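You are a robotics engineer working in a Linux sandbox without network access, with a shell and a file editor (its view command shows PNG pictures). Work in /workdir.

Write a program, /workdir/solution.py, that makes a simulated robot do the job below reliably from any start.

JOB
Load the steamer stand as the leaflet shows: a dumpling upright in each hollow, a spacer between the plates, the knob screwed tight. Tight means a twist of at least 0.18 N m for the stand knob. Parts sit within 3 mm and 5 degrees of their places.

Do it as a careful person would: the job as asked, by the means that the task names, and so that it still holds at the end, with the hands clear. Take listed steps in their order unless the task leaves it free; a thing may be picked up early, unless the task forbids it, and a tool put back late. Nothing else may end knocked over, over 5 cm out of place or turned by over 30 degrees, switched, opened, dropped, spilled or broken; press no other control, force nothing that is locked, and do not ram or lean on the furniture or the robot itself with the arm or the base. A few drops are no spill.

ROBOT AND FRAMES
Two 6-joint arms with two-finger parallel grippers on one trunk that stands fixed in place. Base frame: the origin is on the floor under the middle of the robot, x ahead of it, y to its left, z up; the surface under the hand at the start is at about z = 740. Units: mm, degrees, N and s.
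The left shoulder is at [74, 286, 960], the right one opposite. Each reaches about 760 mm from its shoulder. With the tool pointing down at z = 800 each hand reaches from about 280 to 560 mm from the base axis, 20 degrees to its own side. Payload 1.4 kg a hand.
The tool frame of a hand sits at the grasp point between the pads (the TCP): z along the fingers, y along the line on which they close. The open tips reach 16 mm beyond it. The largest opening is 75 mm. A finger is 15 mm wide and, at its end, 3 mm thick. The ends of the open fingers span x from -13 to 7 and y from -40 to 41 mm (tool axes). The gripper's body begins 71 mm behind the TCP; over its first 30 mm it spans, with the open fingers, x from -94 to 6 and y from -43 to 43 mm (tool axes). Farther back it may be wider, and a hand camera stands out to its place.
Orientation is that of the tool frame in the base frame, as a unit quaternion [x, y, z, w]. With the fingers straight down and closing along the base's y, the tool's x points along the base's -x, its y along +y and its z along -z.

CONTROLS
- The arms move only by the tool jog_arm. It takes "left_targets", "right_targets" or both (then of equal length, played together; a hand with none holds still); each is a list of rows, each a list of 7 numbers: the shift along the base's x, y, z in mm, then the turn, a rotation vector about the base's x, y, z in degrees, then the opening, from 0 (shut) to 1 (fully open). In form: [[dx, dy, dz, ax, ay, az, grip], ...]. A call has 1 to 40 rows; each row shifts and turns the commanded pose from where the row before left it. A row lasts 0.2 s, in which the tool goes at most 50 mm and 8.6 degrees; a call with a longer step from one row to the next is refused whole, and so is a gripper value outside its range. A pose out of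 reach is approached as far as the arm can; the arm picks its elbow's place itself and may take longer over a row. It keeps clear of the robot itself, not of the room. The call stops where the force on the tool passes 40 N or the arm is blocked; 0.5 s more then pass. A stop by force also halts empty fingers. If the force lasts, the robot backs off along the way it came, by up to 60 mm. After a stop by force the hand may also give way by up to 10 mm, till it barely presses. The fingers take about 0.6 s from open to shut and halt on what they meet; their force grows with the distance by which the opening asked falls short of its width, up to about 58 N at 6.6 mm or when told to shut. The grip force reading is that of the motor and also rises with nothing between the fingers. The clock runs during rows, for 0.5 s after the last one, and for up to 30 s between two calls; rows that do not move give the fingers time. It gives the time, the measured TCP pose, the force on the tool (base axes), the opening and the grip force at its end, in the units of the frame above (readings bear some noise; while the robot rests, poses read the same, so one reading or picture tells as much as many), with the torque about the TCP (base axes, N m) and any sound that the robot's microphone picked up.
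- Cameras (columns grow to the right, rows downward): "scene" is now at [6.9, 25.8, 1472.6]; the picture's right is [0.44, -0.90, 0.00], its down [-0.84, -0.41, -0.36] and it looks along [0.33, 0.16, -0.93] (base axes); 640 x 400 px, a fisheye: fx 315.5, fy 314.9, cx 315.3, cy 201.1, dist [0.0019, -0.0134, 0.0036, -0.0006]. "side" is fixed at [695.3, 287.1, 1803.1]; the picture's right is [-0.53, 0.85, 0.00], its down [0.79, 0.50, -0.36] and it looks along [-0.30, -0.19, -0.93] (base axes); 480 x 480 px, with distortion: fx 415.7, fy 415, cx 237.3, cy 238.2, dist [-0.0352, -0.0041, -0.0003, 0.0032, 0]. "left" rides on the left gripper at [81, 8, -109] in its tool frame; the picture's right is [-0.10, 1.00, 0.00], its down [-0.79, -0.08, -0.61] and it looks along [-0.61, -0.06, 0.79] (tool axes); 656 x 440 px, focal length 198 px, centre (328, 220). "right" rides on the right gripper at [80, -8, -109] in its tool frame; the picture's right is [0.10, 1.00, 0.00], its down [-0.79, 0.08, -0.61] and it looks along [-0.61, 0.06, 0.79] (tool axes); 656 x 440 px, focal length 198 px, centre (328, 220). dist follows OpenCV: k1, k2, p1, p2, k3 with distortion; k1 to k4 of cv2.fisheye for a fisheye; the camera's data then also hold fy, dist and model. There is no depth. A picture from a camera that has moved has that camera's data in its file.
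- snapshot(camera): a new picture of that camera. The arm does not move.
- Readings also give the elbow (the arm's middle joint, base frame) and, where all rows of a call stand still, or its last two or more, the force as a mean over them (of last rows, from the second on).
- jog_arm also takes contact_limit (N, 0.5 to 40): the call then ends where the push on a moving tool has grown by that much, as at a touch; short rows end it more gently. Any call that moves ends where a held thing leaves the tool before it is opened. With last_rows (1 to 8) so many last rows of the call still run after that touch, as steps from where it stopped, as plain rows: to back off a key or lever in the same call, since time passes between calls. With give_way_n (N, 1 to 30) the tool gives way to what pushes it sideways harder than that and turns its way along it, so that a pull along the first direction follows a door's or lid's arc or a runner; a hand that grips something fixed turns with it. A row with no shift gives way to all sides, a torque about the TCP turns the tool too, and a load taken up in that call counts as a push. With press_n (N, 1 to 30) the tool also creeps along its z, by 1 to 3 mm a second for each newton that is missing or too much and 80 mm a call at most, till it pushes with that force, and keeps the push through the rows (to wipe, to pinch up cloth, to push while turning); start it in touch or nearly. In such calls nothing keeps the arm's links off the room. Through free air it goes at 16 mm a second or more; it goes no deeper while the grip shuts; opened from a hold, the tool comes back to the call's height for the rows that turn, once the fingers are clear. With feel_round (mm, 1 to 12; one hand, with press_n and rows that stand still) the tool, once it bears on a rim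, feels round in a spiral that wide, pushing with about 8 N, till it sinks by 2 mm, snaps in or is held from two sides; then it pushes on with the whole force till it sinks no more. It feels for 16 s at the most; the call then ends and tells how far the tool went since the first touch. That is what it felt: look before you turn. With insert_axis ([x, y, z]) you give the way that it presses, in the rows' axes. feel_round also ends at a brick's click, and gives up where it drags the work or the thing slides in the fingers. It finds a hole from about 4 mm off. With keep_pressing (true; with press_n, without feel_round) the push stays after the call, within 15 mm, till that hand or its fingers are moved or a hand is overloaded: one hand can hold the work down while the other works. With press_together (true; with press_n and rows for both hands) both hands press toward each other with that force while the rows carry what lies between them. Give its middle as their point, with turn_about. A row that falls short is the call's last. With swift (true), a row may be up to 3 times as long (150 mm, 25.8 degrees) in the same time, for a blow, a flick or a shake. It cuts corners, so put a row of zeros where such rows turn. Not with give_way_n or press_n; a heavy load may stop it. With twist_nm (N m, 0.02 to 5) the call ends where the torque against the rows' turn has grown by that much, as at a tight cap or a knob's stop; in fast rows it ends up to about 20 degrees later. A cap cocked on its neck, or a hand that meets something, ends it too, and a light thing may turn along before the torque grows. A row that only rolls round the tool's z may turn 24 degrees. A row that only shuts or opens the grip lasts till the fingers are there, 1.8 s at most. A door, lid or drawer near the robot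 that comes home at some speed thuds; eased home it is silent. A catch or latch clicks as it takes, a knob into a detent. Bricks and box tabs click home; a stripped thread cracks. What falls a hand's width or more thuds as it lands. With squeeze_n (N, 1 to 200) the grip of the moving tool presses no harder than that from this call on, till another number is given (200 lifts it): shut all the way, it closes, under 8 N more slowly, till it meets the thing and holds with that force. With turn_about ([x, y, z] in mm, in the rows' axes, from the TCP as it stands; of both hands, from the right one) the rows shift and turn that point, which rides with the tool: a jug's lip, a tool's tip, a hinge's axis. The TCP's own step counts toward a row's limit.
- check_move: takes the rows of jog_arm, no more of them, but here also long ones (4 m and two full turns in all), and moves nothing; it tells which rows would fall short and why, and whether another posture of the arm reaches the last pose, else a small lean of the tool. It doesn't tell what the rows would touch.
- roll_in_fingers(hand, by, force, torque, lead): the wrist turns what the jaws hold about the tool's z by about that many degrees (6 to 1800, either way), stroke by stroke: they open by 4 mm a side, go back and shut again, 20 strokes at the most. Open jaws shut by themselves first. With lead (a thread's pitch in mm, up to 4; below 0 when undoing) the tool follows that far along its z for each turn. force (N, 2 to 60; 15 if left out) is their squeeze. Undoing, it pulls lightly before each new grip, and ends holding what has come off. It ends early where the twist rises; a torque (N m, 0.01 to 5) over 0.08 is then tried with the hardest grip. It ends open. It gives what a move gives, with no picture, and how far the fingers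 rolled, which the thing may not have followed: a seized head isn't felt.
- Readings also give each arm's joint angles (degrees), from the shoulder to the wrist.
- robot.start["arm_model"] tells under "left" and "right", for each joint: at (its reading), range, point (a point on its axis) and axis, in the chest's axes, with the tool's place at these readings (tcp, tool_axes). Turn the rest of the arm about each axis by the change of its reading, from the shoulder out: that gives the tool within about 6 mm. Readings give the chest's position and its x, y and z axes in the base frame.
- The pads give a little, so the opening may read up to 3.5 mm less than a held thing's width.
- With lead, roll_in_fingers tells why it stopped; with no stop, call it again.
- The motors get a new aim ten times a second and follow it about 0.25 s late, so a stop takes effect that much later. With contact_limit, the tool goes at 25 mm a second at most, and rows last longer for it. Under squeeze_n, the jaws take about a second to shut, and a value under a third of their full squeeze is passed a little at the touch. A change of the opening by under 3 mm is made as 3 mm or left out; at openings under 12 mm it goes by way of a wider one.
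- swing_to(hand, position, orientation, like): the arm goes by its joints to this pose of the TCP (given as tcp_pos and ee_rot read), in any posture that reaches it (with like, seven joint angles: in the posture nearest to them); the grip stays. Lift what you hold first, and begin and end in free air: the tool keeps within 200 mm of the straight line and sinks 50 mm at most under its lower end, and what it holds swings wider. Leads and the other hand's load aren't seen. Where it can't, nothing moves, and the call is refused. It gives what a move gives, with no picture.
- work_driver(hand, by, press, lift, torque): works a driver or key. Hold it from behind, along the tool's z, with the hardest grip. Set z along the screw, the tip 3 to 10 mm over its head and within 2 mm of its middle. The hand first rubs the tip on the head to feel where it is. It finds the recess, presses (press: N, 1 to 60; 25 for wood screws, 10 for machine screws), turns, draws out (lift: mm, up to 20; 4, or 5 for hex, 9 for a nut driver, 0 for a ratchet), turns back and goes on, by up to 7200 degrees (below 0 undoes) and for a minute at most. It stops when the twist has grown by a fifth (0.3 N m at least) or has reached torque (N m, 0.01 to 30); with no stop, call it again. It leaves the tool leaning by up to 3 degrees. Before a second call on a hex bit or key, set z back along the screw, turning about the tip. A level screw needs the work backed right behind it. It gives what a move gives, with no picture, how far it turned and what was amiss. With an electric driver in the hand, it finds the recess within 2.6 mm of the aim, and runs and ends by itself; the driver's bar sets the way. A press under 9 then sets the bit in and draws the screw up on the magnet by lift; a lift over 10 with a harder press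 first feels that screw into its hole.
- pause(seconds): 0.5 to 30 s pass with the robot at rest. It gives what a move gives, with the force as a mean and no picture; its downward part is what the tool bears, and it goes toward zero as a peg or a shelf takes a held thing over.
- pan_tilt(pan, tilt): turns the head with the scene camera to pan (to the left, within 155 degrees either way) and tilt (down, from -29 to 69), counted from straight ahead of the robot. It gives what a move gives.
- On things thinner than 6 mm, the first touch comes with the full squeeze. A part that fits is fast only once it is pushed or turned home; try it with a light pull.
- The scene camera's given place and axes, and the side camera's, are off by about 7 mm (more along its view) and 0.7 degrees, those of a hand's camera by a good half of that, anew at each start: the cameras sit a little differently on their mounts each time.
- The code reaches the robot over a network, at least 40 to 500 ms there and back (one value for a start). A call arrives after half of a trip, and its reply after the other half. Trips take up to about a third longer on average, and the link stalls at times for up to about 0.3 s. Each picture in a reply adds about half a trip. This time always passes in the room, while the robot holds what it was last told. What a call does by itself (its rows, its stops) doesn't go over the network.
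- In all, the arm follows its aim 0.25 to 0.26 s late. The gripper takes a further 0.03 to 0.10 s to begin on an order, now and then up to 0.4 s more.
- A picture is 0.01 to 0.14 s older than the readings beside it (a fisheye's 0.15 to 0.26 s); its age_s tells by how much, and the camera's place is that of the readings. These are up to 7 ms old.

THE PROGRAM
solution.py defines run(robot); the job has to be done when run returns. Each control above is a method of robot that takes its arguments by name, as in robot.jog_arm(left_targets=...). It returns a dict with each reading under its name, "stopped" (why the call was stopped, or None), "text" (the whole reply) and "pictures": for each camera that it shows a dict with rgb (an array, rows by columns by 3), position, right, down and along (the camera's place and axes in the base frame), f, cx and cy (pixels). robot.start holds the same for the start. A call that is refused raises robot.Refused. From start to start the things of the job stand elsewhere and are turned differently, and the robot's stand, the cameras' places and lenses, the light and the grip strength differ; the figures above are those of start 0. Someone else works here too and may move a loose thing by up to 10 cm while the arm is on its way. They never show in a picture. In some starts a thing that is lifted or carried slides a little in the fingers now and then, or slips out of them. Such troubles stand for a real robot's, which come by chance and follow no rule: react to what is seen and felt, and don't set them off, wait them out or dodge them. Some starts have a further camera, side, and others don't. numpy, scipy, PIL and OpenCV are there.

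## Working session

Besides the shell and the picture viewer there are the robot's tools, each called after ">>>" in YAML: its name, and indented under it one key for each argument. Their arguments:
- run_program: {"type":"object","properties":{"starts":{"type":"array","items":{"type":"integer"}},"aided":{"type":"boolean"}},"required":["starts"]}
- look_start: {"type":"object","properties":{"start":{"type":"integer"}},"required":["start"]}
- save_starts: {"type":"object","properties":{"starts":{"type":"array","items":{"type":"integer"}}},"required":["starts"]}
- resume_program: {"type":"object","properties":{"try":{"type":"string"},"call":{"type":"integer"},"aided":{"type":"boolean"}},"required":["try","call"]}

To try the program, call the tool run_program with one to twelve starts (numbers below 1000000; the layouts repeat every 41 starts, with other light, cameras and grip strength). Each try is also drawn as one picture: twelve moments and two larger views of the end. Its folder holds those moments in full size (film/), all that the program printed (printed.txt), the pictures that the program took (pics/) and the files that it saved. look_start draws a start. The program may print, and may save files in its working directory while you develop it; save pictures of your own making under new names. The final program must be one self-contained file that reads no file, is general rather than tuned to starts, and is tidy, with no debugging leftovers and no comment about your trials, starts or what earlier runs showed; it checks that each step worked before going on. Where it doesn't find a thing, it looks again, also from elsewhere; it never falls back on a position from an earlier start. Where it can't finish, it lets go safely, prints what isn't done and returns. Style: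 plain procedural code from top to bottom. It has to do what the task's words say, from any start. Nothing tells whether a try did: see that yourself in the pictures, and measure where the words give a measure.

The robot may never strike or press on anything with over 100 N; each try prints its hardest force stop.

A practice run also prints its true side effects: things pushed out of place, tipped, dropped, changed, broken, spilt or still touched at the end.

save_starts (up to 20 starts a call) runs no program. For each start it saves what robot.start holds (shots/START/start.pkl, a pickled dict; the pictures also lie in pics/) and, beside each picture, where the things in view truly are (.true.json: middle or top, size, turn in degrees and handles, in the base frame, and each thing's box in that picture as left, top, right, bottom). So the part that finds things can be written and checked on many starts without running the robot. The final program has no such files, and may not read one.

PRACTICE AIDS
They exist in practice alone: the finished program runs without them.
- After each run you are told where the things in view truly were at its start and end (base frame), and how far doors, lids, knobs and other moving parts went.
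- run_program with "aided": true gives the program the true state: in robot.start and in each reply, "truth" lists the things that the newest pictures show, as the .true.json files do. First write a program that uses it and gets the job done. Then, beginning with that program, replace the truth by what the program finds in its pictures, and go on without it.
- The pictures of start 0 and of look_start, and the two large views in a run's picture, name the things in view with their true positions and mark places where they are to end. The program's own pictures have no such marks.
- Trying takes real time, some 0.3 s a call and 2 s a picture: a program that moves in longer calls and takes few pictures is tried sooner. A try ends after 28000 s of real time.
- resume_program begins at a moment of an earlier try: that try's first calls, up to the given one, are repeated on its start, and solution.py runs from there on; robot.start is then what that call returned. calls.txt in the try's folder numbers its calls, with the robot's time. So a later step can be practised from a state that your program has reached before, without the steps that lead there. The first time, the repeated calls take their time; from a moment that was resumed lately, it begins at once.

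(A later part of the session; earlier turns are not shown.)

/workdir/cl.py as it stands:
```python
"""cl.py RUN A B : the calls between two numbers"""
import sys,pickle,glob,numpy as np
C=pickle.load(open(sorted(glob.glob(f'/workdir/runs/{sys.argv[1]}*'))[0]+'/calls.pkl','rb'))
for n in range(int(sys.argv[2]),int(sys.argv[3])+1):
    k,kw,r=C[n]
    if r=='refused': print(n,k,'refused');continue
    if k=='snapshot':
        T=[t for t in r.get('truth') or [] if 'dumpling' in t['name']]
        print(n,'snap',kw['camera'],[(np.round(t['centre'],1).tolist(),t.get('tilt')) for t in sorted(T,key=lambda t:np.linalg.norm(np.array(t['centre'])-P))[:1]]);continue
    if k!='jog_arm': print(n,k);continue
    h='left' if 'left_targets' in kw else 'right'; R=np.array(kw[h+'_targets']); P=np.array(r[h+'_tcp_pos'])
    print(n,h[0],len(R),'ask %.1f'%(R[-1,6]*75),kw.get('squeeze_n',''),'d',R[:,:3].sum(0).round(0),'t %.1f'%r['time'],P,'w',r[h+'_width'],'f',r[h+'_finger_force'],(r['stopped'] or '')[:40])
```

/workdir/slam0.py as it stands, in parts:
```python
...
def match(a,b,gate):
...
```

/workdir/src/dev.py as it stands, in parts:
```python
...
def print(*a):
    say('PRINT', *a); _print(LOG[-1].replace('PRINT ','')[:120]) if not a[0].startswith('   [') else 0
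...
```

>>> run_program:
  starts: [5,11,12,16,57,46,53]
  aided: true

```text
start 5: the program ran to its end; ended at 4273 s after 1856 calls; force stops 0; side effects: steam dumpling broken; picture: runs/033_start5/film.png
truly, at the start (base frame, mm): steamer stand middle [493.0, 194.0, 824.0], turned -150.0 degrees; steamer plate middle [348.0, 396.0, 754.0], turned -93.0 degrees; rice dumpling middle [310.0, 48.0, 764.0], turned -92.0 degrees; rice dumpling middle [308.0, -20.0, 764.0], turned -55.0 degrees; rice dumpling middle [307.0, -88.0, 764.0], turned -18.0 degrees; rice dumpling middle [305.0, -156.0, 764.0], turned 19.0 degrees; brass spacer middle [629.0, 80.0, 752.0], turned 24.0 degrees; steamer plate middle [355.0, 610.0, 754.0], turned -67.0 degrees; rice dumpling middle [378.0, 46.0, 764.0], turned -55.0 degrees; rice dumpling middle [376.0, -22.0, 764.0], turned -18.0 degrees; rice dumpling middle [375.0, -90.0, 764.0], turned 19.0 degrees; rice dumpling middle [373.0, -158.0, 764.0], turned 56.0 degrees; brass spacer middle [556.0, 50.0, 752.0], turned 97.0 degrees; steamer plate middle [518.0, 515.0, 754.0], turned -50.0 degrees; rice dumpling middle [446.0, 44.0, 764.0], turned -18.0 degrees; rice dumpling middle [444.0, -24.0, 764.0], turned 19.0 degrees
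truly, at the end (base frame, mm): steamer stand middle [493.0, 194.0, 824.0], turned -150.0 degrees; steamer plate middle [348.0, 396.0, 754.0], turned -93.0 degrees; rice dumpling middle [309.0, 52.0, 764.0], turned -86.0 degrees; rice dumpling middle [336.0, -41.0, 764.0], turned -45.0 degrees; rice dumpling middle [307.0, -80.0, 764.0], turned -12.0 degrees; rice dumpling middle [307.0, -130.0, 764.0], turned 14.0 degrees; brass spacer middle [629.0, 80.0, 752.0], turned 24.0 degrees; steamer plate middle [355.0, 610.0, 754.0], turned -67.0 degrees; rice dumpling middle [369.0, 42.0, 764.0], turned -70.0 degrees; rice dumpling middle [361.0, -13.0, 764.0], turned -30.0 degrees; rice dumpling middle [376.0, -93.0, 764.0], turned 19.0 degrees; rice dumpling middle [374.0, -152.0, 764.0], turned 51.0 degrees; brass spacer middle [556.0, 50.0, 752.0], turned 97.0 degrees; steamer plate middle [518.0, 515.0, 754.0], turned -50.0 degrees; rice dumpling middle [447.0, 41.0, 764.0], turned -20.0 degrees; rice dumpling middle [465.0, -27.0, 765.0], turned 20.0 degrees
real 2502 cpu 78

start 11: the program ran to its end; ended at 4029 s after 1930 calls; force stops 0; side effects: steam dumpling broken; steam dumpling broken; steam dumpling broken; picture: runs/033_start11/film.png
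truly, at the start (base frame, mm): steamer stand middle [538.0, 66.0, 824.0], turned -116.0 degrees; steamer plate middle [335.0, 180.0, 754.0], turned -93.0 degrees; rice dumpling middle [301.0, -147.0, 764.0], turned -91.0 degrees; rice dumpling middle [300.0, -215.0, 764.0], turned -54.0 degrees; rice dumpling middle [299.0, -283.0, 764.0], turned -17.0 degrees; rice dumpling middle [298.0, -351.0, 764.0], turned 20.0 degrees; brass spacer middle [518.0, -176.0, 752.0], turned -62.0 degrees; steamer plate middle [421.0, 477.0, 754.0], turned -76.0 degrees; rice dumpling middle [369.0, -148.0, 764.0], turned -54.0 degrees; rice dumpling middle [368.0, -216.0, 764.0], turned -17.0 degrees; rice dumpling middle [367.0, -284.0, 764.0], turned 20.0 degrees; rice dumpling middle [366.0, -352.0, 764.0], turned 57.0 degrees; brass spacer middle [582.0, -135.0, 752.0], turned 122.0 degrees; steamer plate middle [518.0, 315.0, 754.0], turned -50.0 degrees; rice dumpling middle [437.0, -149.0, 764.0], turned -17.0 degrees; rice dumpling middle [436.0, -217.0, 764.0], turned 20.0 degrees
truly, at the end (base frame, mm): steamer stand middle [538.0, 66.0, 824.0], turned -116.0 degrees; steamer plate middle [335.0, 180.0, 754.0], turned -93.0 degrees; rice dumpling middle [314.0, -165.0, 764.0], turned -86.0 degrees; rice dumpling middle [307.0, -220.0, 764.0], turned -52.0 degrees; rice dumpling middle [299.0, -286.0, 764.0], turned -10.0 degrees; rice dumpling middle [294.0, -343.0, 764.0], turned 26.0 degrees; brass spacer middle [518.0, -176.0, 752.0], turned -62.0 degrees; steamer plate middle [421.0, 477.0, 754.0], turned -76.0 degrees; rice dumpling middle [365.0, -151.0, 764.0], turned -49.0 degrees; rice dumpling middle [375.0, -221.0, 764.0], turned -16.0 degrees; rice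 dumpling middle [367.0, -286.0, 764.0], turned 35.0 degrees; rice dumpling middle [377.0, -360.0, 764.0], turned 57.0 degrees; brass spacer middle [582.0, -135.0, 752.0], turned 122.0 degrees; steamer plate middle [518.0, 315.0, 754.0], turned -50.0 degrees; rice dumpling middle [445.0, -155.0, 764.0], turned -16.0 degrees; rice dumpling middle [436.0, -224.0, 764.0], turned 11.0 degrees
real 2255 cpu 71

start 12: the program ran to its end; ended at 4156 s after 1850 calls; force stops 0; side effects: none; picture: runs/033_start12/film.png
truly, at the start (base frame, mm): steamer stand middle [487.0, 166.0, 824.0], turned -63.0 degrees; steamer plate middle [346.0, 365.0, 754.0], turned -90.0 degrees; rice dumpling middle [321.0, -25.0, 764.0], turned -95.0 degrees; rice dumpling middle [316.0, -93.0, 764.0], turned -58.0 degrees; rice dumpling middle [310.0, -161.0, 764.0], turned -21.0 degrees; rice dumpling middle [305.0, -229.0, 764.0], turned 16.0 degrees; brass spacer middle [634.0, 38.0, 752.0], turned -92.0 degrees; steamer plate middle [399.0, 606.0, 754.0], turned -65.0 degrees; rice dumpling middle [389.0, -31.0, 764.0], turned -58.0 degrees; rice dumpling middle [384.0, -99.0, 764.0], turned -21.0 degrees; rice dumpling middle [378.0, -166.0, 764.0], turned 16.0 degrees; rice dumpling middle [373.0, -234.0, 764.0], turned 53.0 degrees; brass spacer middle [563.0, -22.0, 752.0], turned -85.0 degrees; steamer plate middle [558.0, 405.0, 754.0], turned -52.0 degrees; rice dumpling middle [457.0, -36.0, 764.0], turned -21.0 degrees; rice dumpling middle [451.0, -104.0, 764.0], turned 16.0 degrees
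truly, at the end (base frame, mm): steamer stand middle [487.0, 166.0, 824.0], turned -63.0 degrees; steamer plate middle [346.0, 365.0, 754.0], turned -90.0 degrees; rice dumpling middle [332.0, -32.0, 764.0], turned -94.0 degrees; rice dumpling middle [318.0, -93.0, 764.0], turned -43.0 degrees; rice dumpling middle [311.0, -174.0, 764.0], turned -21.0 degrees; rice dumpling middle [305.0, -238.0, 764.0], turned 18.0 degrees; brass spacer middle [634.0, 38.0, 752.0], turned -92.0 degrees; steamer plate middle [399.0, 606.0, 754.0], turned -65.0 degrees; rice dumpling middle [390.0, -24.0, 764.0], turned -57.0 degrees; rice dumpling middle [386.0, -103.0, 764.0], turned -19.0 degrees; rice dumpling middle [388.0, -180.0, 764.0], turned 15.0 degrees; rice dumpling middle [376.0, -236.0, 764.0], turned 55.0 degrees; brass spacer middle [563.0, -22.0, 752.0], turned -85.0 degrees; steamer plate middle [558.0, 405.0, 754.0], turned -52.0 degrees; rice dumpling middle [426.0, -50.0, 764.0], turned -26.0 degrees; rice dumpling middle [453.0, -84.0, 764.0], turned 15.0 degrees
real 2379 cpu 68

start 16: the program ran to its end; ended at 4435 s after 1995 calls; force stops 0; side effects: none; picture: runs/033_start16/film.png
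truly, at the start (base frame, mm): steamer stand middle [528.0, 138.0, 824.0], turned -106.0 degrees; steamer plate middle [396.0, 315.0, 754.0], turned -90.0 degrees; rice dumpling middle [342.0, -45.0, 764.0], turned -89.0 degrees; rice dumpling middle [343.0, -113.0, 764.0], turned -52.0 degrees; rice dumpling middle [344.0, -181.0, 764.0], turned -15.0 degrees; rice dumpling middle [344.0, -249.0, 764.0], turned 22.0 degrees; brass spacer middle [659.0, -41.0, 752.0], turned -108.0 degrees; steamer plate middle [438.0, 572.0, 754.0], turned -52.0 degrees; rice dumpling middle [410.0, -45.0, 764.0], turned -52.0 degrees; rice dumpling middle [411.0, -113.0, 764.0], turned -15.0 degrees; rice dumpling middle [412.0, -181.0, 764.0], turned 22.0 degrees; rice dumpling middle [412.0, -249.0, 764.0], turned 59.0 degrees; brass spacer middle [572.0, -119.0, 752.0], turned -66.0 degrees; steamer plate middle [587.0, 385.0, 754.0], turned -50.0 degrees; rice dumpling middle [478.0, -44.0, 764.0], turned -15.0 degrees; rice dumpling middle [479.0, -112.0, 764.0], turned 22.0 degrees
truly, at the end (base frame, mm): steamer stand middle [528.0, 138.0, 824.0], turned -106.0 degrees; steamer plate middle [396.0, 315.0, 754.0], turned -90.0 degrees; rice dumpling middle [326.0, -31.0, 764.0], turned -105.0 degrees; rice dumpling middle [342.0, -140.0, 764.0], turned -51.0 degrees; rice dumpling middle [357.0, -205.0, 764.0], turned -15.0 degrees; rice dumpling middle [350.0, -254.0, 764.0], turned 17.0 degrees; brass spacer middle [659.0, -41.0, 752.0], turned -108.0 degrees; steamer plate middle [438.0, 572.0, 754.0], turned -52.0 degrees; rice dumpling middle [411.0, -38.0, 764.0], turned -40.0 degrees; rice dumpling middle [406.0, -114.0, 764.0], turned -6.0 degrees; rice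 dumpling middle [414.0, -199.0, 764.0], turned 20.0 degrees; rice dumpling middle [405.0, -260.0, 764.0], turned 60.0 degrees; brass spacer middle [572.0, -119.0, 752.0], turned -66.0 degrees; steamer plate middle [587.0, 385.0, 754.0], turned -50.0 degrees; rice dumpling middle [476.0, -53.0, 764.0], turned -13.0 degrees; rice dumpling middle [493.0, -139.0, 764.0], turned 27.0 degrees
real 2508 cpu 75

start 57: the program ran to its end; ended at 3993 s after 1956 calls; force stops 0; side effects: steam dumpling broken; picture: runs/033_start57/film.png
truly, at the start (base frame, mm): steamer stand middle [528.0, 138.0, 824.0], turned -106.0 degrees; steamer plate middle [396.0, 315.0, 754.0], turned -90.0 degrees; rice dumpling middle [342.0, -45.0, 764.0], turned -89.0 degrees; rice dumpling middle [343.0, -113.0, 764.0], turned -52.0 degrees; rice dumpling middle [344.0, -181.0, 764.0], turned -15.0 degrees; rice dumpling middle [344.0, -249.0, 764.0], turned 22.0 degrees; brass spacer middle [659.0, -41.0, 752.0], turned -108.0 degrees; steamer plate middle [438.0, 572.0, 754.0], turned -52.0 degrees; rice dumpling middle [410.0, -45.0, 764.0], turned -52.0 degrees; rice dumpling middle [411.0, -113.0, 764.0], turned -15.0 degrees; rice dumpling middle [412.0, -181.0, 764.0], turned 22.0 degrees; rice dumpling middle [412.0, -249.0, 764.0], turned 59.0 degrees; brass spacer middle [572.0, -119.0, 752.0], turned -66.0 degrees; steamer plate middle [587.0, 385.0, 754.0], turned -50.0 degrees; rice dumpling middle [478.0, -44.0, 764.0], turned -15.0 degrees; rice dumpling middle [479.0, -112.0, 764.0], turned 22.0 degrees
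truly, at the end (base frame, mm): steamer stand middle [528.0, 138.0, 824.0], turned -106.0 degrees; steamer plate middle [396.0, 315.0, 754.0], turned -90.0 degrees; rice dumpling middle [348.0, -36.0, 764.0], turned -90.0 degrees; rice dumpling middle [358.0, -122.0, 764.0], turned -52.0 degrees; rice dumpling middle [352.0, -190.0, 764.0], turned -16.0 degrees; rice dumpling middle [347.0, -252.0, 764.0], turned 16.0 degrees; brass spacer middle [659.0, -41.0, 752.0], turned -108.0 degrees; steamer plate middle [438.0, 572.0, 754.0], turned -52.0 degrees; rice dumpling middle [402.0, -51.0, 764.0], turned -56.0 degrees; rice dumpling middle [409.0, -119.0, 764.0], turned -6.0 degrees; rice dumpling middle [418.0, -187.0, 764.0], turned 21.0 degrees; rice dumpling middle [423.0, -251.0, 764.0], turned 60.0 degrees; brass spacer middle [572.0, -119.0, 752.0], turned -66.0 degrees; steamer plate middle [587.0, 385.0, 754.0], turned -50.0 degrees; rice dumpling middle [474.0, -55.0, 764.0], turned -14.0 degrees; rice dumpling middle [482.0, -118.0, 764.0], turned 26.0 degrees
real 2309 cpu 78

start 46: the program ran to its end; ended at 3995 s after 1822 calls; force stops 0; side effects: steam dumpling broken; steam dumpling broken; picture: runs/033_start46/film.png
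truly, at the start (base frame, mm): steamer stand middle [493.0, 194.0, 824.0], turned -150.0 degrees; steamer plate middle [348.0, 396.0, 754.0], turned -93.0 degrees; rice dumpling middle [310.0, 48.0, 764.0], turned -92.0 degrees; rice dumpling middle [308.0, -20.0, 764.0], turned -55.0 degrees; rice dumpling middle [307.0, -88.0, 764.0], turned -18.0 degrees; rice dumpling middle [305.0, -156.0, 764.0], turned 19.0 degrees; brass spacer middle [629.0, 80.0, 752.0], turned 24.0 degrees; steamer plate middle [355.0, 610.0, 754.0], turned -67.0 degrees; rice dumpling middle [378.0, 46.0, 764.0], turned -55.0 degrees; rice dumpling middle [376.0, -22.0, 764.0], turned -18.0 degrees; rice dumpling middle [375.0, -90.0, 764.0], turned 19.0 degrees; rice dumpling middle [373.0, -158.0, 764.0], turned 56.0 degrees; brass spacer middle [556.0, 50.0, 752.0], turned 97.0 degrees; steamer plate middle [518.0, 515.0, 754.0], turned -50.0 degrees; rice dumpling middle [446.0, 44.0, 764.0], turned -18.0 degrees; rice dumpling middle [444.0, -24.0, 764.0], turned 19.0 degrees
truly, at the end (base frame, mm): steamer stand middle [493.0, 194.0, 824.0], turned -150.0 degrees; steamer plate middle [348.0, 396.0, 754.0], turned -93.0 degrees; rice dumpling middle [309.0, 45.0, 764.0], turned -102.0 degrees; rice dumpling middle [304.0, -12.0, 764.0], turned -47.0 degrees; rice dumpling middle [308.0, -89.0, 764.0], turned -16.0 degrees; rice dumpling middle [312.0, -156.0, 764.0], turned 13.0 degrees; brass spacer middle [629.0, 80.0, 752.0], turned 24.0 degrees; steamer plate middle [355.0, 610.0, 754.0], turned -67.0 degrees; rice dumpling middle [389.0, 64.0, 764.0], turned -58.0 degrees; rice dumpling middle [376.0, -30.0, 764.0], turned -23.0 degrees; rice dumpling middle [370.0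, -89.0, 764.0], turned 9.0 degrees; rice dumpling middle [366.0, -147.0, 764.0], turned 50.0 degrees; brass spacer middle [556.0, 50.0, 752.0], turned 97.0 degrees; steamer plate middle [518.0, 515.0, 754.0], turned -50.0 degrees; rice dumpling middle [436.0, 36.0, 764.0], turned -4.0 degrees; rice dumpling middle [446.0, -52.0, 764.0], turned 26.0 degrees
real 2278 cpu 80

start 53: the program ran to its end; ended at 4154 s after 1803 calls; force stops 0; side effects: none; picture: runs/033_start53/film.png
truly, at the start (base frame, mm): steamer stand middle [487.0, 166.0, 824.0], turned -63.0 degrees; steamer plate middle [346.0, 365.0, 754.0], turned -90.0 degrees; rice dumpling middle [321.0, -25.0, 764.0], turned -95.0 degrees; rice dumpling middle [316.0, -93.0, 764.0], turned -58.0 degrees; rice dumpling middle [310.0, -161.0, 764.0], turned -21.0 degrees; rice dumpling middle [305.0, -229.0, 764.0], turned 16.0 degrees; brass spacer middle [634.0, 39.0, 752.0], turned -92.0 degrees; steamer plate middle [399.0, 607.0, 754.0], turned -65.0 degrees; rice dumpling middle [389.0, -31.0, 764.0], turned -58.0 degrees; rice dumpling middle [384.0, -98.0, 764.0], turned -21.0 degrees; rice dumpling middle [378.0, -166.0, 764.0], turned 16.0 degrees; rice dumpling middle [373.0, -234.0, 764.0], turned 53.0 degrees; brass spacer middle [563.0, -22.0, 752.0], turned -85.0 degrees; steamer plate middle [558.0, 405.0, 754.0], turned -52.0 degrees; rice dumpling middle [457.0, -36.0, 764.0], turned -21.0 degrees; rice dumpling middle [451.0, -104.0, 764.0], turned 16.0 degrees
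truly, at the end (base frame, mm): steamer stand middle [487.0, 166.0, 824.0], turned -63.0 degrees; steamer plate middle [346.0, 365.0, 754.0], turned -90.0 degrees; rice dumpling middle [321.0, -46.0, 764.0], turned -97.0 degrees; rice dumpling middle [324.0, -107.0, 764.0], turned -56.0 degrees; rice dumpling middle [311.0, -161.0, 764.0], turned -20.0 degrees; rice dumpling middle [301.0, -229.0, 764.0], turned 17.0 degrees; brass spacer middle [634.0, 39.0, 752.0], turned -92.0 degrees; steamer plate middle [399.0, 607.0, 754.0], turned -65.0 degrees; rice dumpling middle [382.0, -45.0, 764.0], turned -59.0 degrees; rice dumpling middle [397.0, -105.0, 764.0], turned -19.0 degrees; rice dumpling middle [374.0, -177.0, 764.0], turned 15.0 degrees; rice dumpling middle [378.0, -235.0, 764.0], turned 55.0 degrees; brass spacer middle [563.0, -22.0, 752.0], turned -85.0 degrees; steamer plate middle [558.0, 405.0, 754.0], turned -52.0 degrees; rice dumpling middle [428.0, -47.0, 764.0], turned -21.0 degrees; rice dumpling middle [444.0, -108.0, 764.0], turned 15.0 degrees
real 2300 cpu 64
```

```bash
cd /workdir; cat > hv.py <<'EOF'
import sys,glob,re,collections
N=collections.Counter(); E=collections.defaultdict(list)
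for d in sorted(glob.glob('runs/%s_*'%sys.argv[1])):
    for l in open(d+'/log.txt'):
        m=re.match(r'\[(\d+) \d+s\] G (\w) (\d+) (\d+) (\[.*?\]) w (\S+) (\S+) ?(.*)',l)
        if not m: continue
        N[m[2]]+=int(m[4])
        if m[8].strip(): E[m[2]].append('%s@%s t%s n%s w%s>%s %s'%(d.split('start')[1],m[1],m[3],m[4],m[6],m[7],re.sub(r'\s+',' ',m[8].replace('tilt ','t'))))
for v in N:
    print('==',v,N[v])
    for e in E[v]: print(e[:int(sys.argv[2]) if len(sys.argv)>2 else 260])
EOF
python3 hv.py 033
```

```text
== C 382
11@208 t0 n14 w31.6>32.0 13:32.0/3.1>!31.2/0.0 T [ 7.4 -0.2 -52. ] t0
11@688 t0 n14 w31.4>30.8 8:31.2/2.6>31.2/3.0>!30.8/0.1 T [ 23.8 -32.5 -59. ] t0
11@1143 t0 n14 w31.2>30.8 8:30.6/2.9>30.6/3.5>!30.4/3.1>30.4/3.4 T [ 6.6 -0.5 -6.4] t7 | 11:first28.4/5.6
11@1614 t0 n12 w31.4>27.2 0:31.4/3.9>!29.6/0.1 T [-51.9 -6.5 -52.4] t0 | 12:first27.2/0.2
16@1017 t0 n14 w31.3>28.6 5:31.6/3.8>31.6/4.5>!31.6/3.7>31.6/3.9 T [ 0.9 -5.6 -0.2] t1 | 11:30.9/3.3>!29.2/3.1>31.6/0.1>30.6/1.3 T [-0.3 7.2 -6.1] t0
16@1509 t0 n14 w31.6>32.0 12:31.3/4.0>31.3/4.3>!31.3/3.6>31.3/3.7 T [2.2 0.4 0.2] t1
46@205 t0 n14 w31.1>30.5 11:30.8/3.7>30.8/3.7>!30.0/0.1 T [ 21.4 32.1 -58.1] t0
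46@693 t0 n14 w31.4>31.6 0:31.6/3.6>31.6/3.6>!31.4/4.0>31.1/1.7 T [ 5.7 1.8 -11.7] t2 | 2:31.4/4.3>!30.2/5.8>30.2/6.0>30.2/5.4 T [-1.3 2.3 -1.6] t1
46@1493 t0 n7 w31.4>30.8 6:30.8/4.1>30.8/4.1>!31.4/0.1 T [-45.3 15.1 -46.3] t0
5@388 t0 n14 w31.4>30.7 1:31.4/3.3>31.4/3.4>31.4/3.4>!31.1/3.5 T [ 0.7 -0.6 -0.2] t0
5@1253 t0 n14 w31.1>30.0 11:31.1/4.0>31.1/4.3>!31.1/3.4>31.1/3.3 T [1.9 1.8 0.1] t1
5@1703 t0 n13 w31.1>0.0 10:31.1/3.4>!31.1/3.3>31.1/2.9>31.1/2.7 T [-0.4 -4.7 -2.1] t1 | 13:first0.0/40.8empty
57@368 t0 n14 w30.6>31.2 11:31.1/3.4>31.1/3.3>!30.7/0.0 T [ -2.3 25.6 -47.2] t0
57@849 t0 n14 w30.6>31.5 5:32.0/2.7>!32.5/0.0 T [ 3.9 -0.5 -52.3] t0 | 13:31.5/1.7>!29.4/0.1 T [ 3.9 -0.4 -53. ] t0
57@1322 t0 n14 w31.7>31.9 3:31.2/4.2>!31.5/3.6>31.5/3.9>31.5/3.9 T [-50.3 -2.3 -5.8] t0
57@1802 t0 n14 w31.6>30.6 7:30.7/3.6>!31.3/0.1 T [ 6.1 4.2 -53.2] t0
== P 352
11@813 t0 n11 w31.4>25.0 5:31.2/3.9>31.2/4.7>28.6/6.4>28.6/7.6 T [ 6.9 -1.1 -1.3] t0 | 11:first25.0/6.4
11@1297 t0 n14 w32.0>31.6 4:31.6/4.4>32.4/2.9>32.4/3.0>32.4/2.8 T [ 6. -0.8 -0.4] t0
12@1848 t0 n0 w0.0>0.0 0:first0.0/0.1empty
16@681 t0 n14 w30.6>29.2 4:28.9/6.2>28.9/6.6>28.2/3.7>28.6/4.7 T [ 4.3 -0.6 -4.7] t0
16@1172 t0 n14 w30.9>28.2 2:31.3/3.7>27.9/6.0>27.9/5.2>27.9/4.3 T [-2.4 0.7 -5.9] t1 | 3:first27.9/5.2 | 4:first27.9/4.2 | 5:first27.9/4.2 | 6:first28.2/5.0 | 7:first28.2/4.7 | 8:first28.2/4.8 | 9:first28.2/4.4 | 9:28.2/4.4>28.2/4.3>27.2/6.2>27.2/6.1 T [ 5.1 -
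46@1235 t0 n5 w31.4>25.8 4:31.1/3.8>25.5/6.0>26.0/5.9>26.0/5.2 T [ 1.7 -2.1 -2.7] t0 | 5:first25.8/6.9
5@539 t0 n14 w31.1>30.3 13:30.3/3.6>!18.5/0.1 T [ 2.2 -1.6 -50.7] t0
5@923 t0 n14 w29.6>29.2 2:first28.1/5.2
5@1854 t0 n14 w31.4>31.4 5:31.4/3.9>31.4/4.2>30.3/5.7>30.3/5.7 T [-0.7 -1.2 0.9] t0
53@1801 t0 n0 w0.0>0.0 TROUBLE the dumpling is not where it was
57@1000 t0 n14 w31.9>31.7 13:31.7/4.0>!14.0/0.1 T [ 3.6 2.8 -53.9] t0
== L 377
11@524 t0 n14 w30.8>31.6 13:31.6/2.7>!0.0/7.2 T [ 7.3 1.1 -50.9] t0
11@977 t0 n14 w31.8>31.6 5:31.6/3.5>32.8/2.5>32.8/2.0>32.8/2.5 T [ 8.2 -2.1 -0.8] t0
16@362 t0 n14 w30.6>31.3 3:29.9/5.3>30.6/3.8>30.6/3.1>30.6/3.3 T [ 4.1 -1.1 -0.2] t0
16@846 t0 n14 w29.9>27.9 4:first27.5/4.8 | 5:first27.9/5.4 | 6:first27.9/4.7 | 7:first27.9/4.4 | 8:first27.9/5.0 | 10:first27.9/5.0 | 11:first27.9/4.7 | 13:first27.9/4.5
16@1341 t0 n14 w31.3>31.3 12:30.6/3.9>31.3/1.4>31.6/2.5>31.6/2.4 T [-59.6 -3.5 -5.2] t0
16@1830 t0 n14 w30.9>31.3 13:31.3/2.5>31.3/2.5>!15.0/0.1 T [ 12.4 -29.3 -61. ] t0
46@524 t0 n14 w31.6>28.6 9:30.8/4.1>28.3/0.4>28.6/4.6>28.6/4.9 T [ 1.6 -1. -3.3] t2 | 11:first28.0/5.7 | 12:first28.3/4.7
46@1404 t0 n14 w30.8>31.6 1:31.4/2.2>29.7/5.0>29.7/5.1>29.7/4.5 T [ 4.8 66.6 -6.4] t0
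46@1820 t0 n13 w31.6>24.9 4:31.6/3.1>30.0/5.1>30.0/5.0>30.0/4.5 T [1. 0.4 0.7] t2 | 13:first24.9/6.1
5@611 t0 n6 w31.4>31.1 5:31.1/3.2>31.1/2.7>!0.0/0.0 T [ 14.9 51.7 -61.3] t0
5@1536 t0 n10 w31.4>25.5 3:31.4/4.0>!24.8/0.0 T [ -4.6 -1.6 -54.5] t0 | 4:31.1/4.4>30.0/5.5>30.0/4.8>30.0/4.4 T [ 1.2 -1.2 -1.7] t1 | 10:first25.5/6.0
57@686 t0 n14 w30.6>29.0 1:29.8/5.0>30.9/3.1>30.9/3.5>30.9/3.2 T [ 5.9 -1.8 0.3] t1 | 7:first28.3/4.6 | 8:30.2/2.0>30.2/2.6>!13.7/0.2 T [ 4.4 33.6 -45.6] t0 | 9:first28.3/4.7 | 11:first28.3/5.1
57@1152 t0 n12 w31.1>25.1 11:30.6/3.5>26.7/11.2>25.4/6.3>25.4/5.8 T [ 5. -2.1 -1.1] t0 | 12:first25.1/6.1
57@1637 t0 n14 w31.7>30.8 6:31.9/2.8>!14.8/0.2 T [-67.2 -2.8 -55.8] t0 | 8:31.5/3.8>30.2/6.8>30.2/6.1>30.2/5.8 T [-65.5 -2.1 -6.8] t0
```

```bash
cd /workdir && python3 cl.py 033_start11 1594 1614 | cut -c1-150; echo; python3 cl.py 033_start11 515 524 | cut -c1-150; echo; python3 cl.py 033_start46 1806 1820 | cut -c1-150; echo;  python3 cl.py 033_start5 1524 1536 | cut -c1-150; grep "\] G" runs/033_start11/log.txt | cut -c1-70
```

```text
1594 r 5 ask 0.0  d [0. 0. 0.] t 3326.6 [ 439.9 -360.8  770.5] w 31.6 f 2.9 
1595 r 1 ask 0.0  d [0. 0. 0.] t 3327.4 [ 439.8 -360.8  770.5] w 31.6 f 3.0 
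1596 r 2 ask 31.2  d [0. 0. 0.] t 3328.5 [ 439.7 -360.8  770.5] w 31.6 f 2.6 
1597 r 8 ask 31.2  d [ 6. -0. 66.] t 3330.8 [ 439.2 -359.2  823.5] w 31.6 f 3.2 
1598 r 38 ask 31.2  d [1. 5. 0.] t 3339.1 [ 440.6 -358.   824.3] w 31.6 f 2.0 
1599 r 8 ask 31.2  d [-13.  -2. -69.] t 3341.4 [ 440.4 -358.9  777.6] w 31.6 f 2.8 
1600 r 3 ask 31.2  d [-0. -1. -7.] t 3342.6 [ 439.4 -358.9  769.5] w 31.6 f 2.4 
1601 r 1 ask 31.2  d [ 7. -1. 10.] t 3343.5 [ 439.3 -359.4  770.6] w 31.6 f 2.3 
1602 r 1 ask 50.0  d [0. 0. 0.] t 3344.5 [ 439.4 -360.2  770.7] w 49.6 f 0.1 
1603 r 8 ask 50.0  d [ 6. -1. 60.] t 3346.8 [ 439.8 -359.9  818. ] w 49.6 f 0.1 
1604 snap right [([377.0, -360.0, 764.0], 0)]
1605 r 6 ask 50.0  d [-16.   2. -57.] t 3349.4 [ 435.3 -359.3  783.6] w 49.6 f 0.2 
1606 r 6 ask 50.0  d [  5.  -2. -10.] t 3351.3 [ 436.2 -360.6  769.7] w 49.6 f 0.0 
1607 r 1 ask 50.0  d [ 2. -0.  7.] t 3352.2 [ 436.5 -360.4  770.2] w 49.6 f 0.1 
1608 r 5 ask 0.0  d [0. 0. 0.] t 3355.4 [ 436.7 -360.5  770.3] w 29.6 f 14.8 
1609 r 1 ask 0.0  d [0. 0. 0.] t 3356.8 [ 436.7 -360.5  770.3] w 27.6 f 5.5 
1610 r 1 ask 0.0  d [0. 0. 0.] t 3357.6 [ 436.7 -360.6  770.3] w 27.6 f 5.6 
1611 r 2 ask 27.2  d [0. 0. 0.] t 3359.2 [ 436.6 -360.6  770.3] w 27.2 f 0.2 
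1612 r 1 ask 27.2  d [0. 0. 1.] t 3360.0 [ 436.6 -360.6  770.3] w 27.4 f 0.5 
1613 r 1 ask 50.0  d [0. 0. 0.] t 3361.1 [ 436.6 -360.7  770.4] w 50.4 f 0.0 
1614 r 8 ask 50.0  d [ 6. -1. 59.] t 3363.4 [ 436.8 -360.7  817.1] w 50.4 f 0.1 


1806 l 2 ask 0.0 1.5 d [0. 0. 0.] t 3962.2 [434.6  32.3 774. ] w 31.4 f 3.3 
1807 l 8 ask 0.0  d [ 6. -1. 70.] t 3964.6 [435.9  34.3 827.8] w 31.4 f 3.6 
1808 l 36 ask 0.0  d [-3.  4. -4.] t 3972.6 [437.8  33.8 830.7] w 31.4 f 3.5 
1809 l 8 ask 0.0  d [-10.   1. -72.] t 3974.9 [433.7  33.1 782.5] w 31.4 f 3.2 
1810 l 3 ask 0.0  d [ 7. -6. -2.] t 3976.2 [434.1  32.5 774.8] w 31.4 f 3.6 
1811 l 1 ask 0.0  d [-1.  1.  9.] t 3977.2 [434.6  32.2 775.4] w 31.4 f 3.7 
1812 l 1 ask 50.0  d [0. 0. 0.] t 3978.4 [434.1  32.7 775.4] w 50.4 f 0.0 
1813 l 1 ask 50.0  d [0. 0. 1.] t 3979.3 [434.4  32.4 775.5] w 50.4 f 0.0 
1814 l 5 ask 0.0 3 d [0. 0. 0.] t 3982.9 [434.4  32.3 775.6] w 26.3 f 18.1 
1815 l 1 ask 0.0  d [0. 0. 0.] t 3984.4 [434.4  32.3 775.6] w 24.6 f 5.9 
1816 l 1 ask 0.0  d [0. 0. 0.] t 3985.4 [434.4  32.3 775.6] w 24.6 f 6.7 
1817 l 2 ask 0.0 1.5 d [0. 0. 0.] t 3986.5 [434.4  32.2 775.6] w 24.9 f 6.1 
1818 l 1 ask 0.0  d [ 0. -0.  0.] t 3987.5 [434.3  32.2 775.6] w 25.2 f 6.2 
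1819 l 1 ask 50.0  d [0. 0. 0.] t 3989.0 [434.3  32.2 775.7] w 50.1 f 0.1 
1820 l 8 ask 50.0  d [ 6. -0. 61.] t 3991.4 [436.2  34.4 822.6] w 50.1 f 0.0 

1524 l 8 ask 0.0  d [ 6. -0. 67.] t 3495.2 [369.9  41.6 826.7] w 30.7 f 3.8 
1525 l 36 ask 0.0  d [ 1.  0. -0.] t 3503.3 [369.9  41.8 824.6] w 30.7 f 3.6 
1526 l 7 ask 0.0  d [-13.   5. -71.] t 3505.5 [368.3  39.  779.2] w 30.7 f 4.1 
1527 l 3 ask 0.0  d [ 3.  3. -7.] t 3506.9 [369.3  40.5 772.1] w 30.7 f 3.0 
1528 l 1 ask 0.0  d [ 3. -7. 12.] t 3508.0 [368.9  40.1 772.5] w 30.7 f 3.4 
1529 l 1 ask 50.0  d [0. 0. 0.] t 3509.3 [369.8  39.2 772.6] w 49.6 f 0.0 
1530 l 1 ask 50.0  d [ 0. -1.  1.] t 3510.3 [369.3  39.  772.4] w 49.6 f 0.0 
1531 l 5 ask 0.0 3 d [0. 0. 0.] t 3513.7 [369.4  39.1 772.6] w 28.9 f 6.1 
1532 l 1 ask 0.0  d [0. 0. 0.] t 3514.7 [369.4  39.1 772.6] w 28.9 f 6.1 
1533 l 2 ask 0.0 1.5 d [0. 0. 0.] t 3516.5 [369.5  39.1 772.6] w 25.5 f 6.0 
1534 l 1 ask 0.0  d [-0. -0. -0.] t 3517.5 [369.6  39.2 772.6] w 25.9 f 5.6 
1535 l 1 ask 50.0  d [0. 0. 0.] t 3518.8 [369.6  39.1 772.6] w 50.0 f 0.0 
1536 l 8 ask 50.0  d [ 6. -1. 60.] t 3521.2 [370.9  40.5 818.9] w 50.0 f 0.1 
[208 450s] G C 0 14 [ 291. -286.] w 31.6 32.0 13:32.0/3.1>!31.2/0.0 T 
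[357 771s] G P 0 14 [ 289. -343.] w 31.2 31.2 
[524 1109s] G L 0 14 [ 302. -219.] w 30.8 31.6 13:31.6/2.7>!0.0/7.2 T 
[688 1445s] G C 0 14 [ 308. -166.] w 31.4 30.8 8:31.2/2.6>31.2/3.0>!30
[813 1710s] G P 0 11 [ 359. -285.] w 31.4 25.0 5:31.2/3.9>31.2/4.7>28.
[977 2048s] G L 0 14 [ 369. -359.] w 31.8 31.6 5:31.6/3.5>32.8/2.5>32.
[1143 2389s] G C 0 14 [ 371. -219.] w 31.2 30.8 8:30.6/2.9>30.6/3.5>!3
[1297 2720s] G P 0 14 [ 363. -150.] w 32.0 31.6 4:31.6/4.4>32.4/2.9>32
[1460 3059s] G L 0 14 [ 428. -291.] w 32.2 31.2 
[1614 3363s] G C 0 12 [ 429. -355.] w 31.4 27.2 0:31.4/3.9>!29.6/0.1 T
[1763 3686s] G P 0 14 [ 431. -223.] w 31.2 29.2 
[1928 4026s] G L 0 14 [ 439. -154.] w 30.4 30.8 Traceback (most recent call last):
  File "/workdir/cl.py", line 9, in <module>
    print(n,'snap',kw['camera'],[(np.round(t['centre'],1).tolist(),t.get('tilt')) for t in sorted(T,key=lambda t:np.linalg.norm(np.array(t['centre'])-P))[:1]]);continue
                                                                                           ~~~~~~^^^^^^^^^^^^^^^^^^^^^^^^^^^^^^^^^^^^^^^^^^^^^^^^^^^^^^^^
  File "/workdir/cl.py", line 9, in <lambda>
    print(n,'snap',kw['camera'],[(np.round(t['centre'],1).tolist(),t.get('tilt')) for t in sorted(T,key=lambda t:np.linalg.norm(np.array(t['centre'])-P))[:1]]);continue
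                                                                                                                                                      ^
NameError: name 'P' is not defined
```

```bash
cd /workdir; cat fd1.py; cat g5.py; cat vw.py; sed -n 1,400p src/p3_calib.py | grep -n "^def \|^[A-Z_]* =" 
```

```text
from g5 import *
import pickle,re
off.note=note=lambda *a:None
def fallen_views(runs):
  for run in runs:
    run='runs/'+run; C=pickle.load(open(run+'/calls.pkl','rb')); vw.rundir=lambda r,run=run:'/workdir/'+run; seen=[]
    for v in vw.views(run):
        if v.camera not in HANDS or v.call<45: continue
        for t in C[v.call][2].get('truth') or []:
            if t['name']=='rice dumpling' and t['tilt']>40:
                c=np.array(t['centre']); o=c-v.place
                key=(tuple(c),tuple(np.round(v.place/15)))
                if length(o)<260 and unit(o)@v.axes[:,2]>.6 and key not in seen:
                    seen.append(key); state_before(run,v.call); classify(v); yield run,v,t
if __name__=='__main__':
    ims=[]
    for run,v,t in fallen_views(['029_start5','024_start3','024_start4','024_start5','023_start4']):
        c=np.array(t['centre']); print(run[5:],v.call,v.tag,t['centre'],t['tilt'],t['yaw'],t['size'],t['foot_top_z'],'el %.0f'%np.degrees(np.arcsin(-unit(c-v.place)[2])),'%.0f'%length(c-v.place))
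        ims.append(vw.crop(v,project(v,c),40,2,label='%s %d'%(run[5:8]+run[-1],v.call)))
    vw.sheet(ims[:54],9)
import off, vw, time, glob
from off import *
def note(*a): print('     ',*[str(x).replace('np.float64','') for x in a])
off.note=note
for k in ("fit_pleats","spot","spot_stand","check_load"): setattr(off,k,off.REAL[k]); globals()[k]=off.REAL[k]
def state_before(run,call):
    F=sorted(glob.glob(vw.rundir(run)+'/state_*'),key=lambda f:int(f.split('_')[-1][:-4]))
    load_state(Fake(None),[f for f in F if int(f.split('_')[-1][:-4])<call][-1])
def V(run,want): 
    for v in vw.views(run,want):
        if v.call>45: state_before(run,v.call); classify(v); yield v
if __name__=='__main__':
  for run,cs in (('023_start4',(91,130,135)),('023_start1',None),('023_start24',(127,145,163,172))):
    seen={}
    for v in V(run,lambda t:t=='hover_over'):
        if cs and v.call not in cs: continue
        t=min(obstacles(),key=lambda t:length((t.place-v.tool[0])[:2]))
        if t.kind not in FALLEN or length((t.place-v.tool[0])[:2])>25: continue
        seen[t.kind]=seen.get(t.kind,0)+1
        if seen[t.kind]>4: continue
        t0=time.time(); f=identify(v,t.kind,waist_of(t),in_the_way(v,t.kind,t.place,t))
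        print(run,v.call,t.kind,f and (waist_of(f)-waist_of(t),lean_of(f).round()),'%.1fs'%(time.time()-t0))
import pickle,glob,cv2,numpy as np,sys
exec(''.join(open(f).read() for f in sorted(glob.glob('/workdir/src/p*.py'))))
np.set_printoptions(precision=2,suppress=True,linewidth=170)
W.arms={'left':Record(side=1,foot=np.array([60,300,960.])),'right':Record(side=-1,foot=np.array([60,-300,960.]))}; W.tray=None
def rundir(run): return sorted(glob.glob(f'/workdir/runs/{run}*'))[0]
def shots(run):
    num=lambda f:int(f.split('/')[-1].split('_')[0]); F=sorted(glob.glob(run+'/pics/*.png'),key=num)
    n=sum(len(r.get('pictures') or {}) for k,_,r in pickle.load(open(run+'/calls.pkl','rb'))[1:] if r!='refused')
    return F[len(F)-n:]
def calls(run): return pickle.load(open(rundir(run)+'/calls.pkl','rb'))
def views(run,want=None):
    out=[]
    run=rundir(run); F=shots(run)
    for d in pickle.load(open(run+'/views.pkl','rb')):
        if want and not want(d['tag']): continue
        v=Record(**d); v.rgb=cv2.imread(F[d['shot']])[...,::-1].astype(np.float32); out.append(v)
    return out
def bgr(a,gamma=.8): return np.ascontiguousarray((255*(np.clip(np.nan_to_num(a),0,255)/255)**gamma).astype(np.uint8)[...,::-1])
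def sheet(ims,cols,name='v/a.png'):
    h=max(i.shape[0] for i in ims); w=max(i.shape[1] for i in ims)
    ims=[np.pad(i,((0,h-i.shape[0]),(0,w-i.shape[1]),(0,0))) for i in ims]; ims+=[ims[0]*0]*(-len(ims)%cols)
    cv2.imwrite(name,np.vstack([np.hstack(ims[i:i+cols]) for i in range(0,len(ims),cols)]))
def crop(v,c,half,k,pts=(),label=None):
    c=np.round(c); t=(np.arange(2*half*k)+.5)/k-half
    s=-1 if v.camera!='scene' else 1
    px=np.dstack(np.meshgrid(c[0]+s*t,c[1]+s*t)).astype('f4')
    im=bgr(cv2.remap(v.rgb,px[...,0],px[...,1],cv2.INTER_CUBIC))
    for n,P in enumerate(pts):
        for p in np.reshape(P,(-1,2)):
            if np.isfinite(p).all(): cv2.circle(im,tuple(np.clip(np.round((s*(p-c)+half)*k-.5),-99,9999).astype(int).tolist()),1,[(0,255,0),(255,128,0),(0,255,255),(255,0,255)][n%4],-1)
    cv2.putText(im,label if label is not None else f'{v.tag} {v.call}',(3,13),0,.45,(255,255,0))
    return im
def side(v,c,half,z0,z1,k,label=None,ticks=10):
    """picture resampled on the vertical plane through c facing the camera; k px per mm"""
    d=unit((np.array([c[0],c[1],0])-v.place)*[1,1,0]); r=np.array([d[1],-d[0],0])
    u,z=np.meshgrid(np.arange(-half*k,half*k+1)/k,z1-np.arange(0,(z1-z0)*k+1)/k)
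    px=project(v,np.array([c[0],c[1],0])+u[...,None]*r+z[...,None]*UP).astype('f4')
    im=bgr(cv2.remap(v.rgb,px[...,0],px[...,1],cv2.INTER_CUBIC))
    for zz in range(int(np.ceil(z0/ticks)*ticks),int(z1)+1,ticks):
        y=int(round((z1-zz)*k)); cv2.line(im,(0,y),(8,y),(0,255,0)); cv2.putText(im,str(zz),(9,y+4),0,.35,(0,255,0))
    for uu in range(-int(half//5*5),int(half)+1,5):
        x=int(round((uu+half)*k)); cv2.line(im,(x,im.shape[0]-1),(x,im.shape[0]-(16 if uu==0 else 9 if uu%10==0 else 5)),(0,255,255))
    cv2.putText(im,label if label is not None else f'{v.tag} {v.call}',(40,13),0,.45,(255,255,0))
    return im
def top(v,c,half,k,label=None,pts=()):
    g=level_grid(c,half,1/k,c[2]); px=project(v,g).astype('f4')
    im=bgr(cv2.remap(v.rgb,px[...,0],px[...,1],cv2.INTER_CUBIC))
    for n,P in enumerate(pts):
        for p in np.reshape(P,(-1,np.shape(P)[-1])):
            cv2.circle(im,(int(round((p[0]-c[0]+half)*k)),int(round((p[1]-c[1]+half)*k))),1,[(0,255,0),(255,128,0),(0,255,255),(255,0,255)][n%4],-1)
    cv2.putText(im,label if label is not None else f'{v.tag} {v.call}',(3,13),0,.45,(255,255,0))
    return im
def tri(obs):
    A=np.zeros((3,3));b=np.zeros(3)
    for v,px in obs:
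        d=rays(v,px); M=np.eye(3)-np.outer(d,d); A+=M; b+=M@v.place
    p=np.linalg.solve(A,b); return p,[project(v,p)-px for v,px in obs]
def plot(pts,title='',w=260,h=300):
    """pts: (x,y,colour index,filled)"""
    im=np.full((h,w,3),255,np.uint8)
    if not len(pts): return im
    P=np.array(pts,float); lo,hi=P[:,:2].min(0),P[:,:2].max(0); pad=(hi-lo)*.06+1e-3; lo-=pad; hi+=pad
    f=lambda x,y:(int(34+(x-lo[0])/(hi[0]-lo[0])*(w-38)),int(h-16-(y-lo[1])/(hi[1]-lo[1])*(h-32)))
    for k in (0,1):
        st=min(s for s in (.01,.02,.05,.1,.2,.5,1,2,5,10,20,50,100,200,500) if (hi[k]-lo[k])/s<(5.5,9)[k])
        for t in np.arange(np.ceil(lo[k]/st)*st,hi[k],st):
            a,b=(f(t,lo[1]),f(t,hi[1])) if k==0 else (f(lo[0],t),f(hi[0],t)); cv2.line(im,a,b,(215,)*3)
            cv2.putText(im,'%g'%round(t,3),(a[0]-10,h-3) if k==0 else (0,a[1]+4),0,.35,(0,0,0))
    for x,y,c,fill in P: cv2.circle(im,f(x,y),3 if fill else 2,[(0,0,255),(255,0,0),(0,150,0),(0,0,0),(200,0,200),(0,160,220)][int(c)%6],-1 if fill else 1)
    cv2.putText(im,title,(40,12),0,.45,(0,0,0)); return im

def show(v,things,half=60,k=3,label=None):
    P=[project(v,outline(v,t)[0]) for t in things]+[project(v,on_thing(t,STEAM_HOLES)) for t in things if t.kind=='plate']
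    return crop(v,project(v,on_thing(things[0],HEIGHT[things[0].kind]/2*UP)),half,k,P,label)
5:def camera_axes(picture):
9:def fisheye_radius(view, angle):
14:def project(view, points):
25:def rays(view, pixels):
35:def on_level(view, directions, z):
40:def sample(image, pixels, outside=np.nan):
47:def level_grid(middle, half, step, z):
54:def new_view(camera):
68:def lens_pose(arm, errors, place, axes):
74:def table_mask(view):
80:def find_marks(view):
107:def mark_places(view):
111:def match_marks(places, looks, other_places, other_looks, gate):
131:def marks_and_slopes(view, which):
140:def nudge_view(view, change):
144:def align_views(views):
175:def reframe(place, axes, frame):
181:def fit_arms(free_frame=False):
213:def remember_marks(view):
223:def locate_view(view, gate):
241:def look(arm):
260:def view_tool_pose(arm, view):
265:def swing(arm, q):
271:SURVEY = [(5, 330, 1000, 0, 15), (10, 400, 985, -70, 10), (25, 400, 990, -35, 25), (45, 430, 1040, -15, 35),
276:def survey_pose(arm, inward, distance, z, heading, tilt):
281:def calibrate():
```

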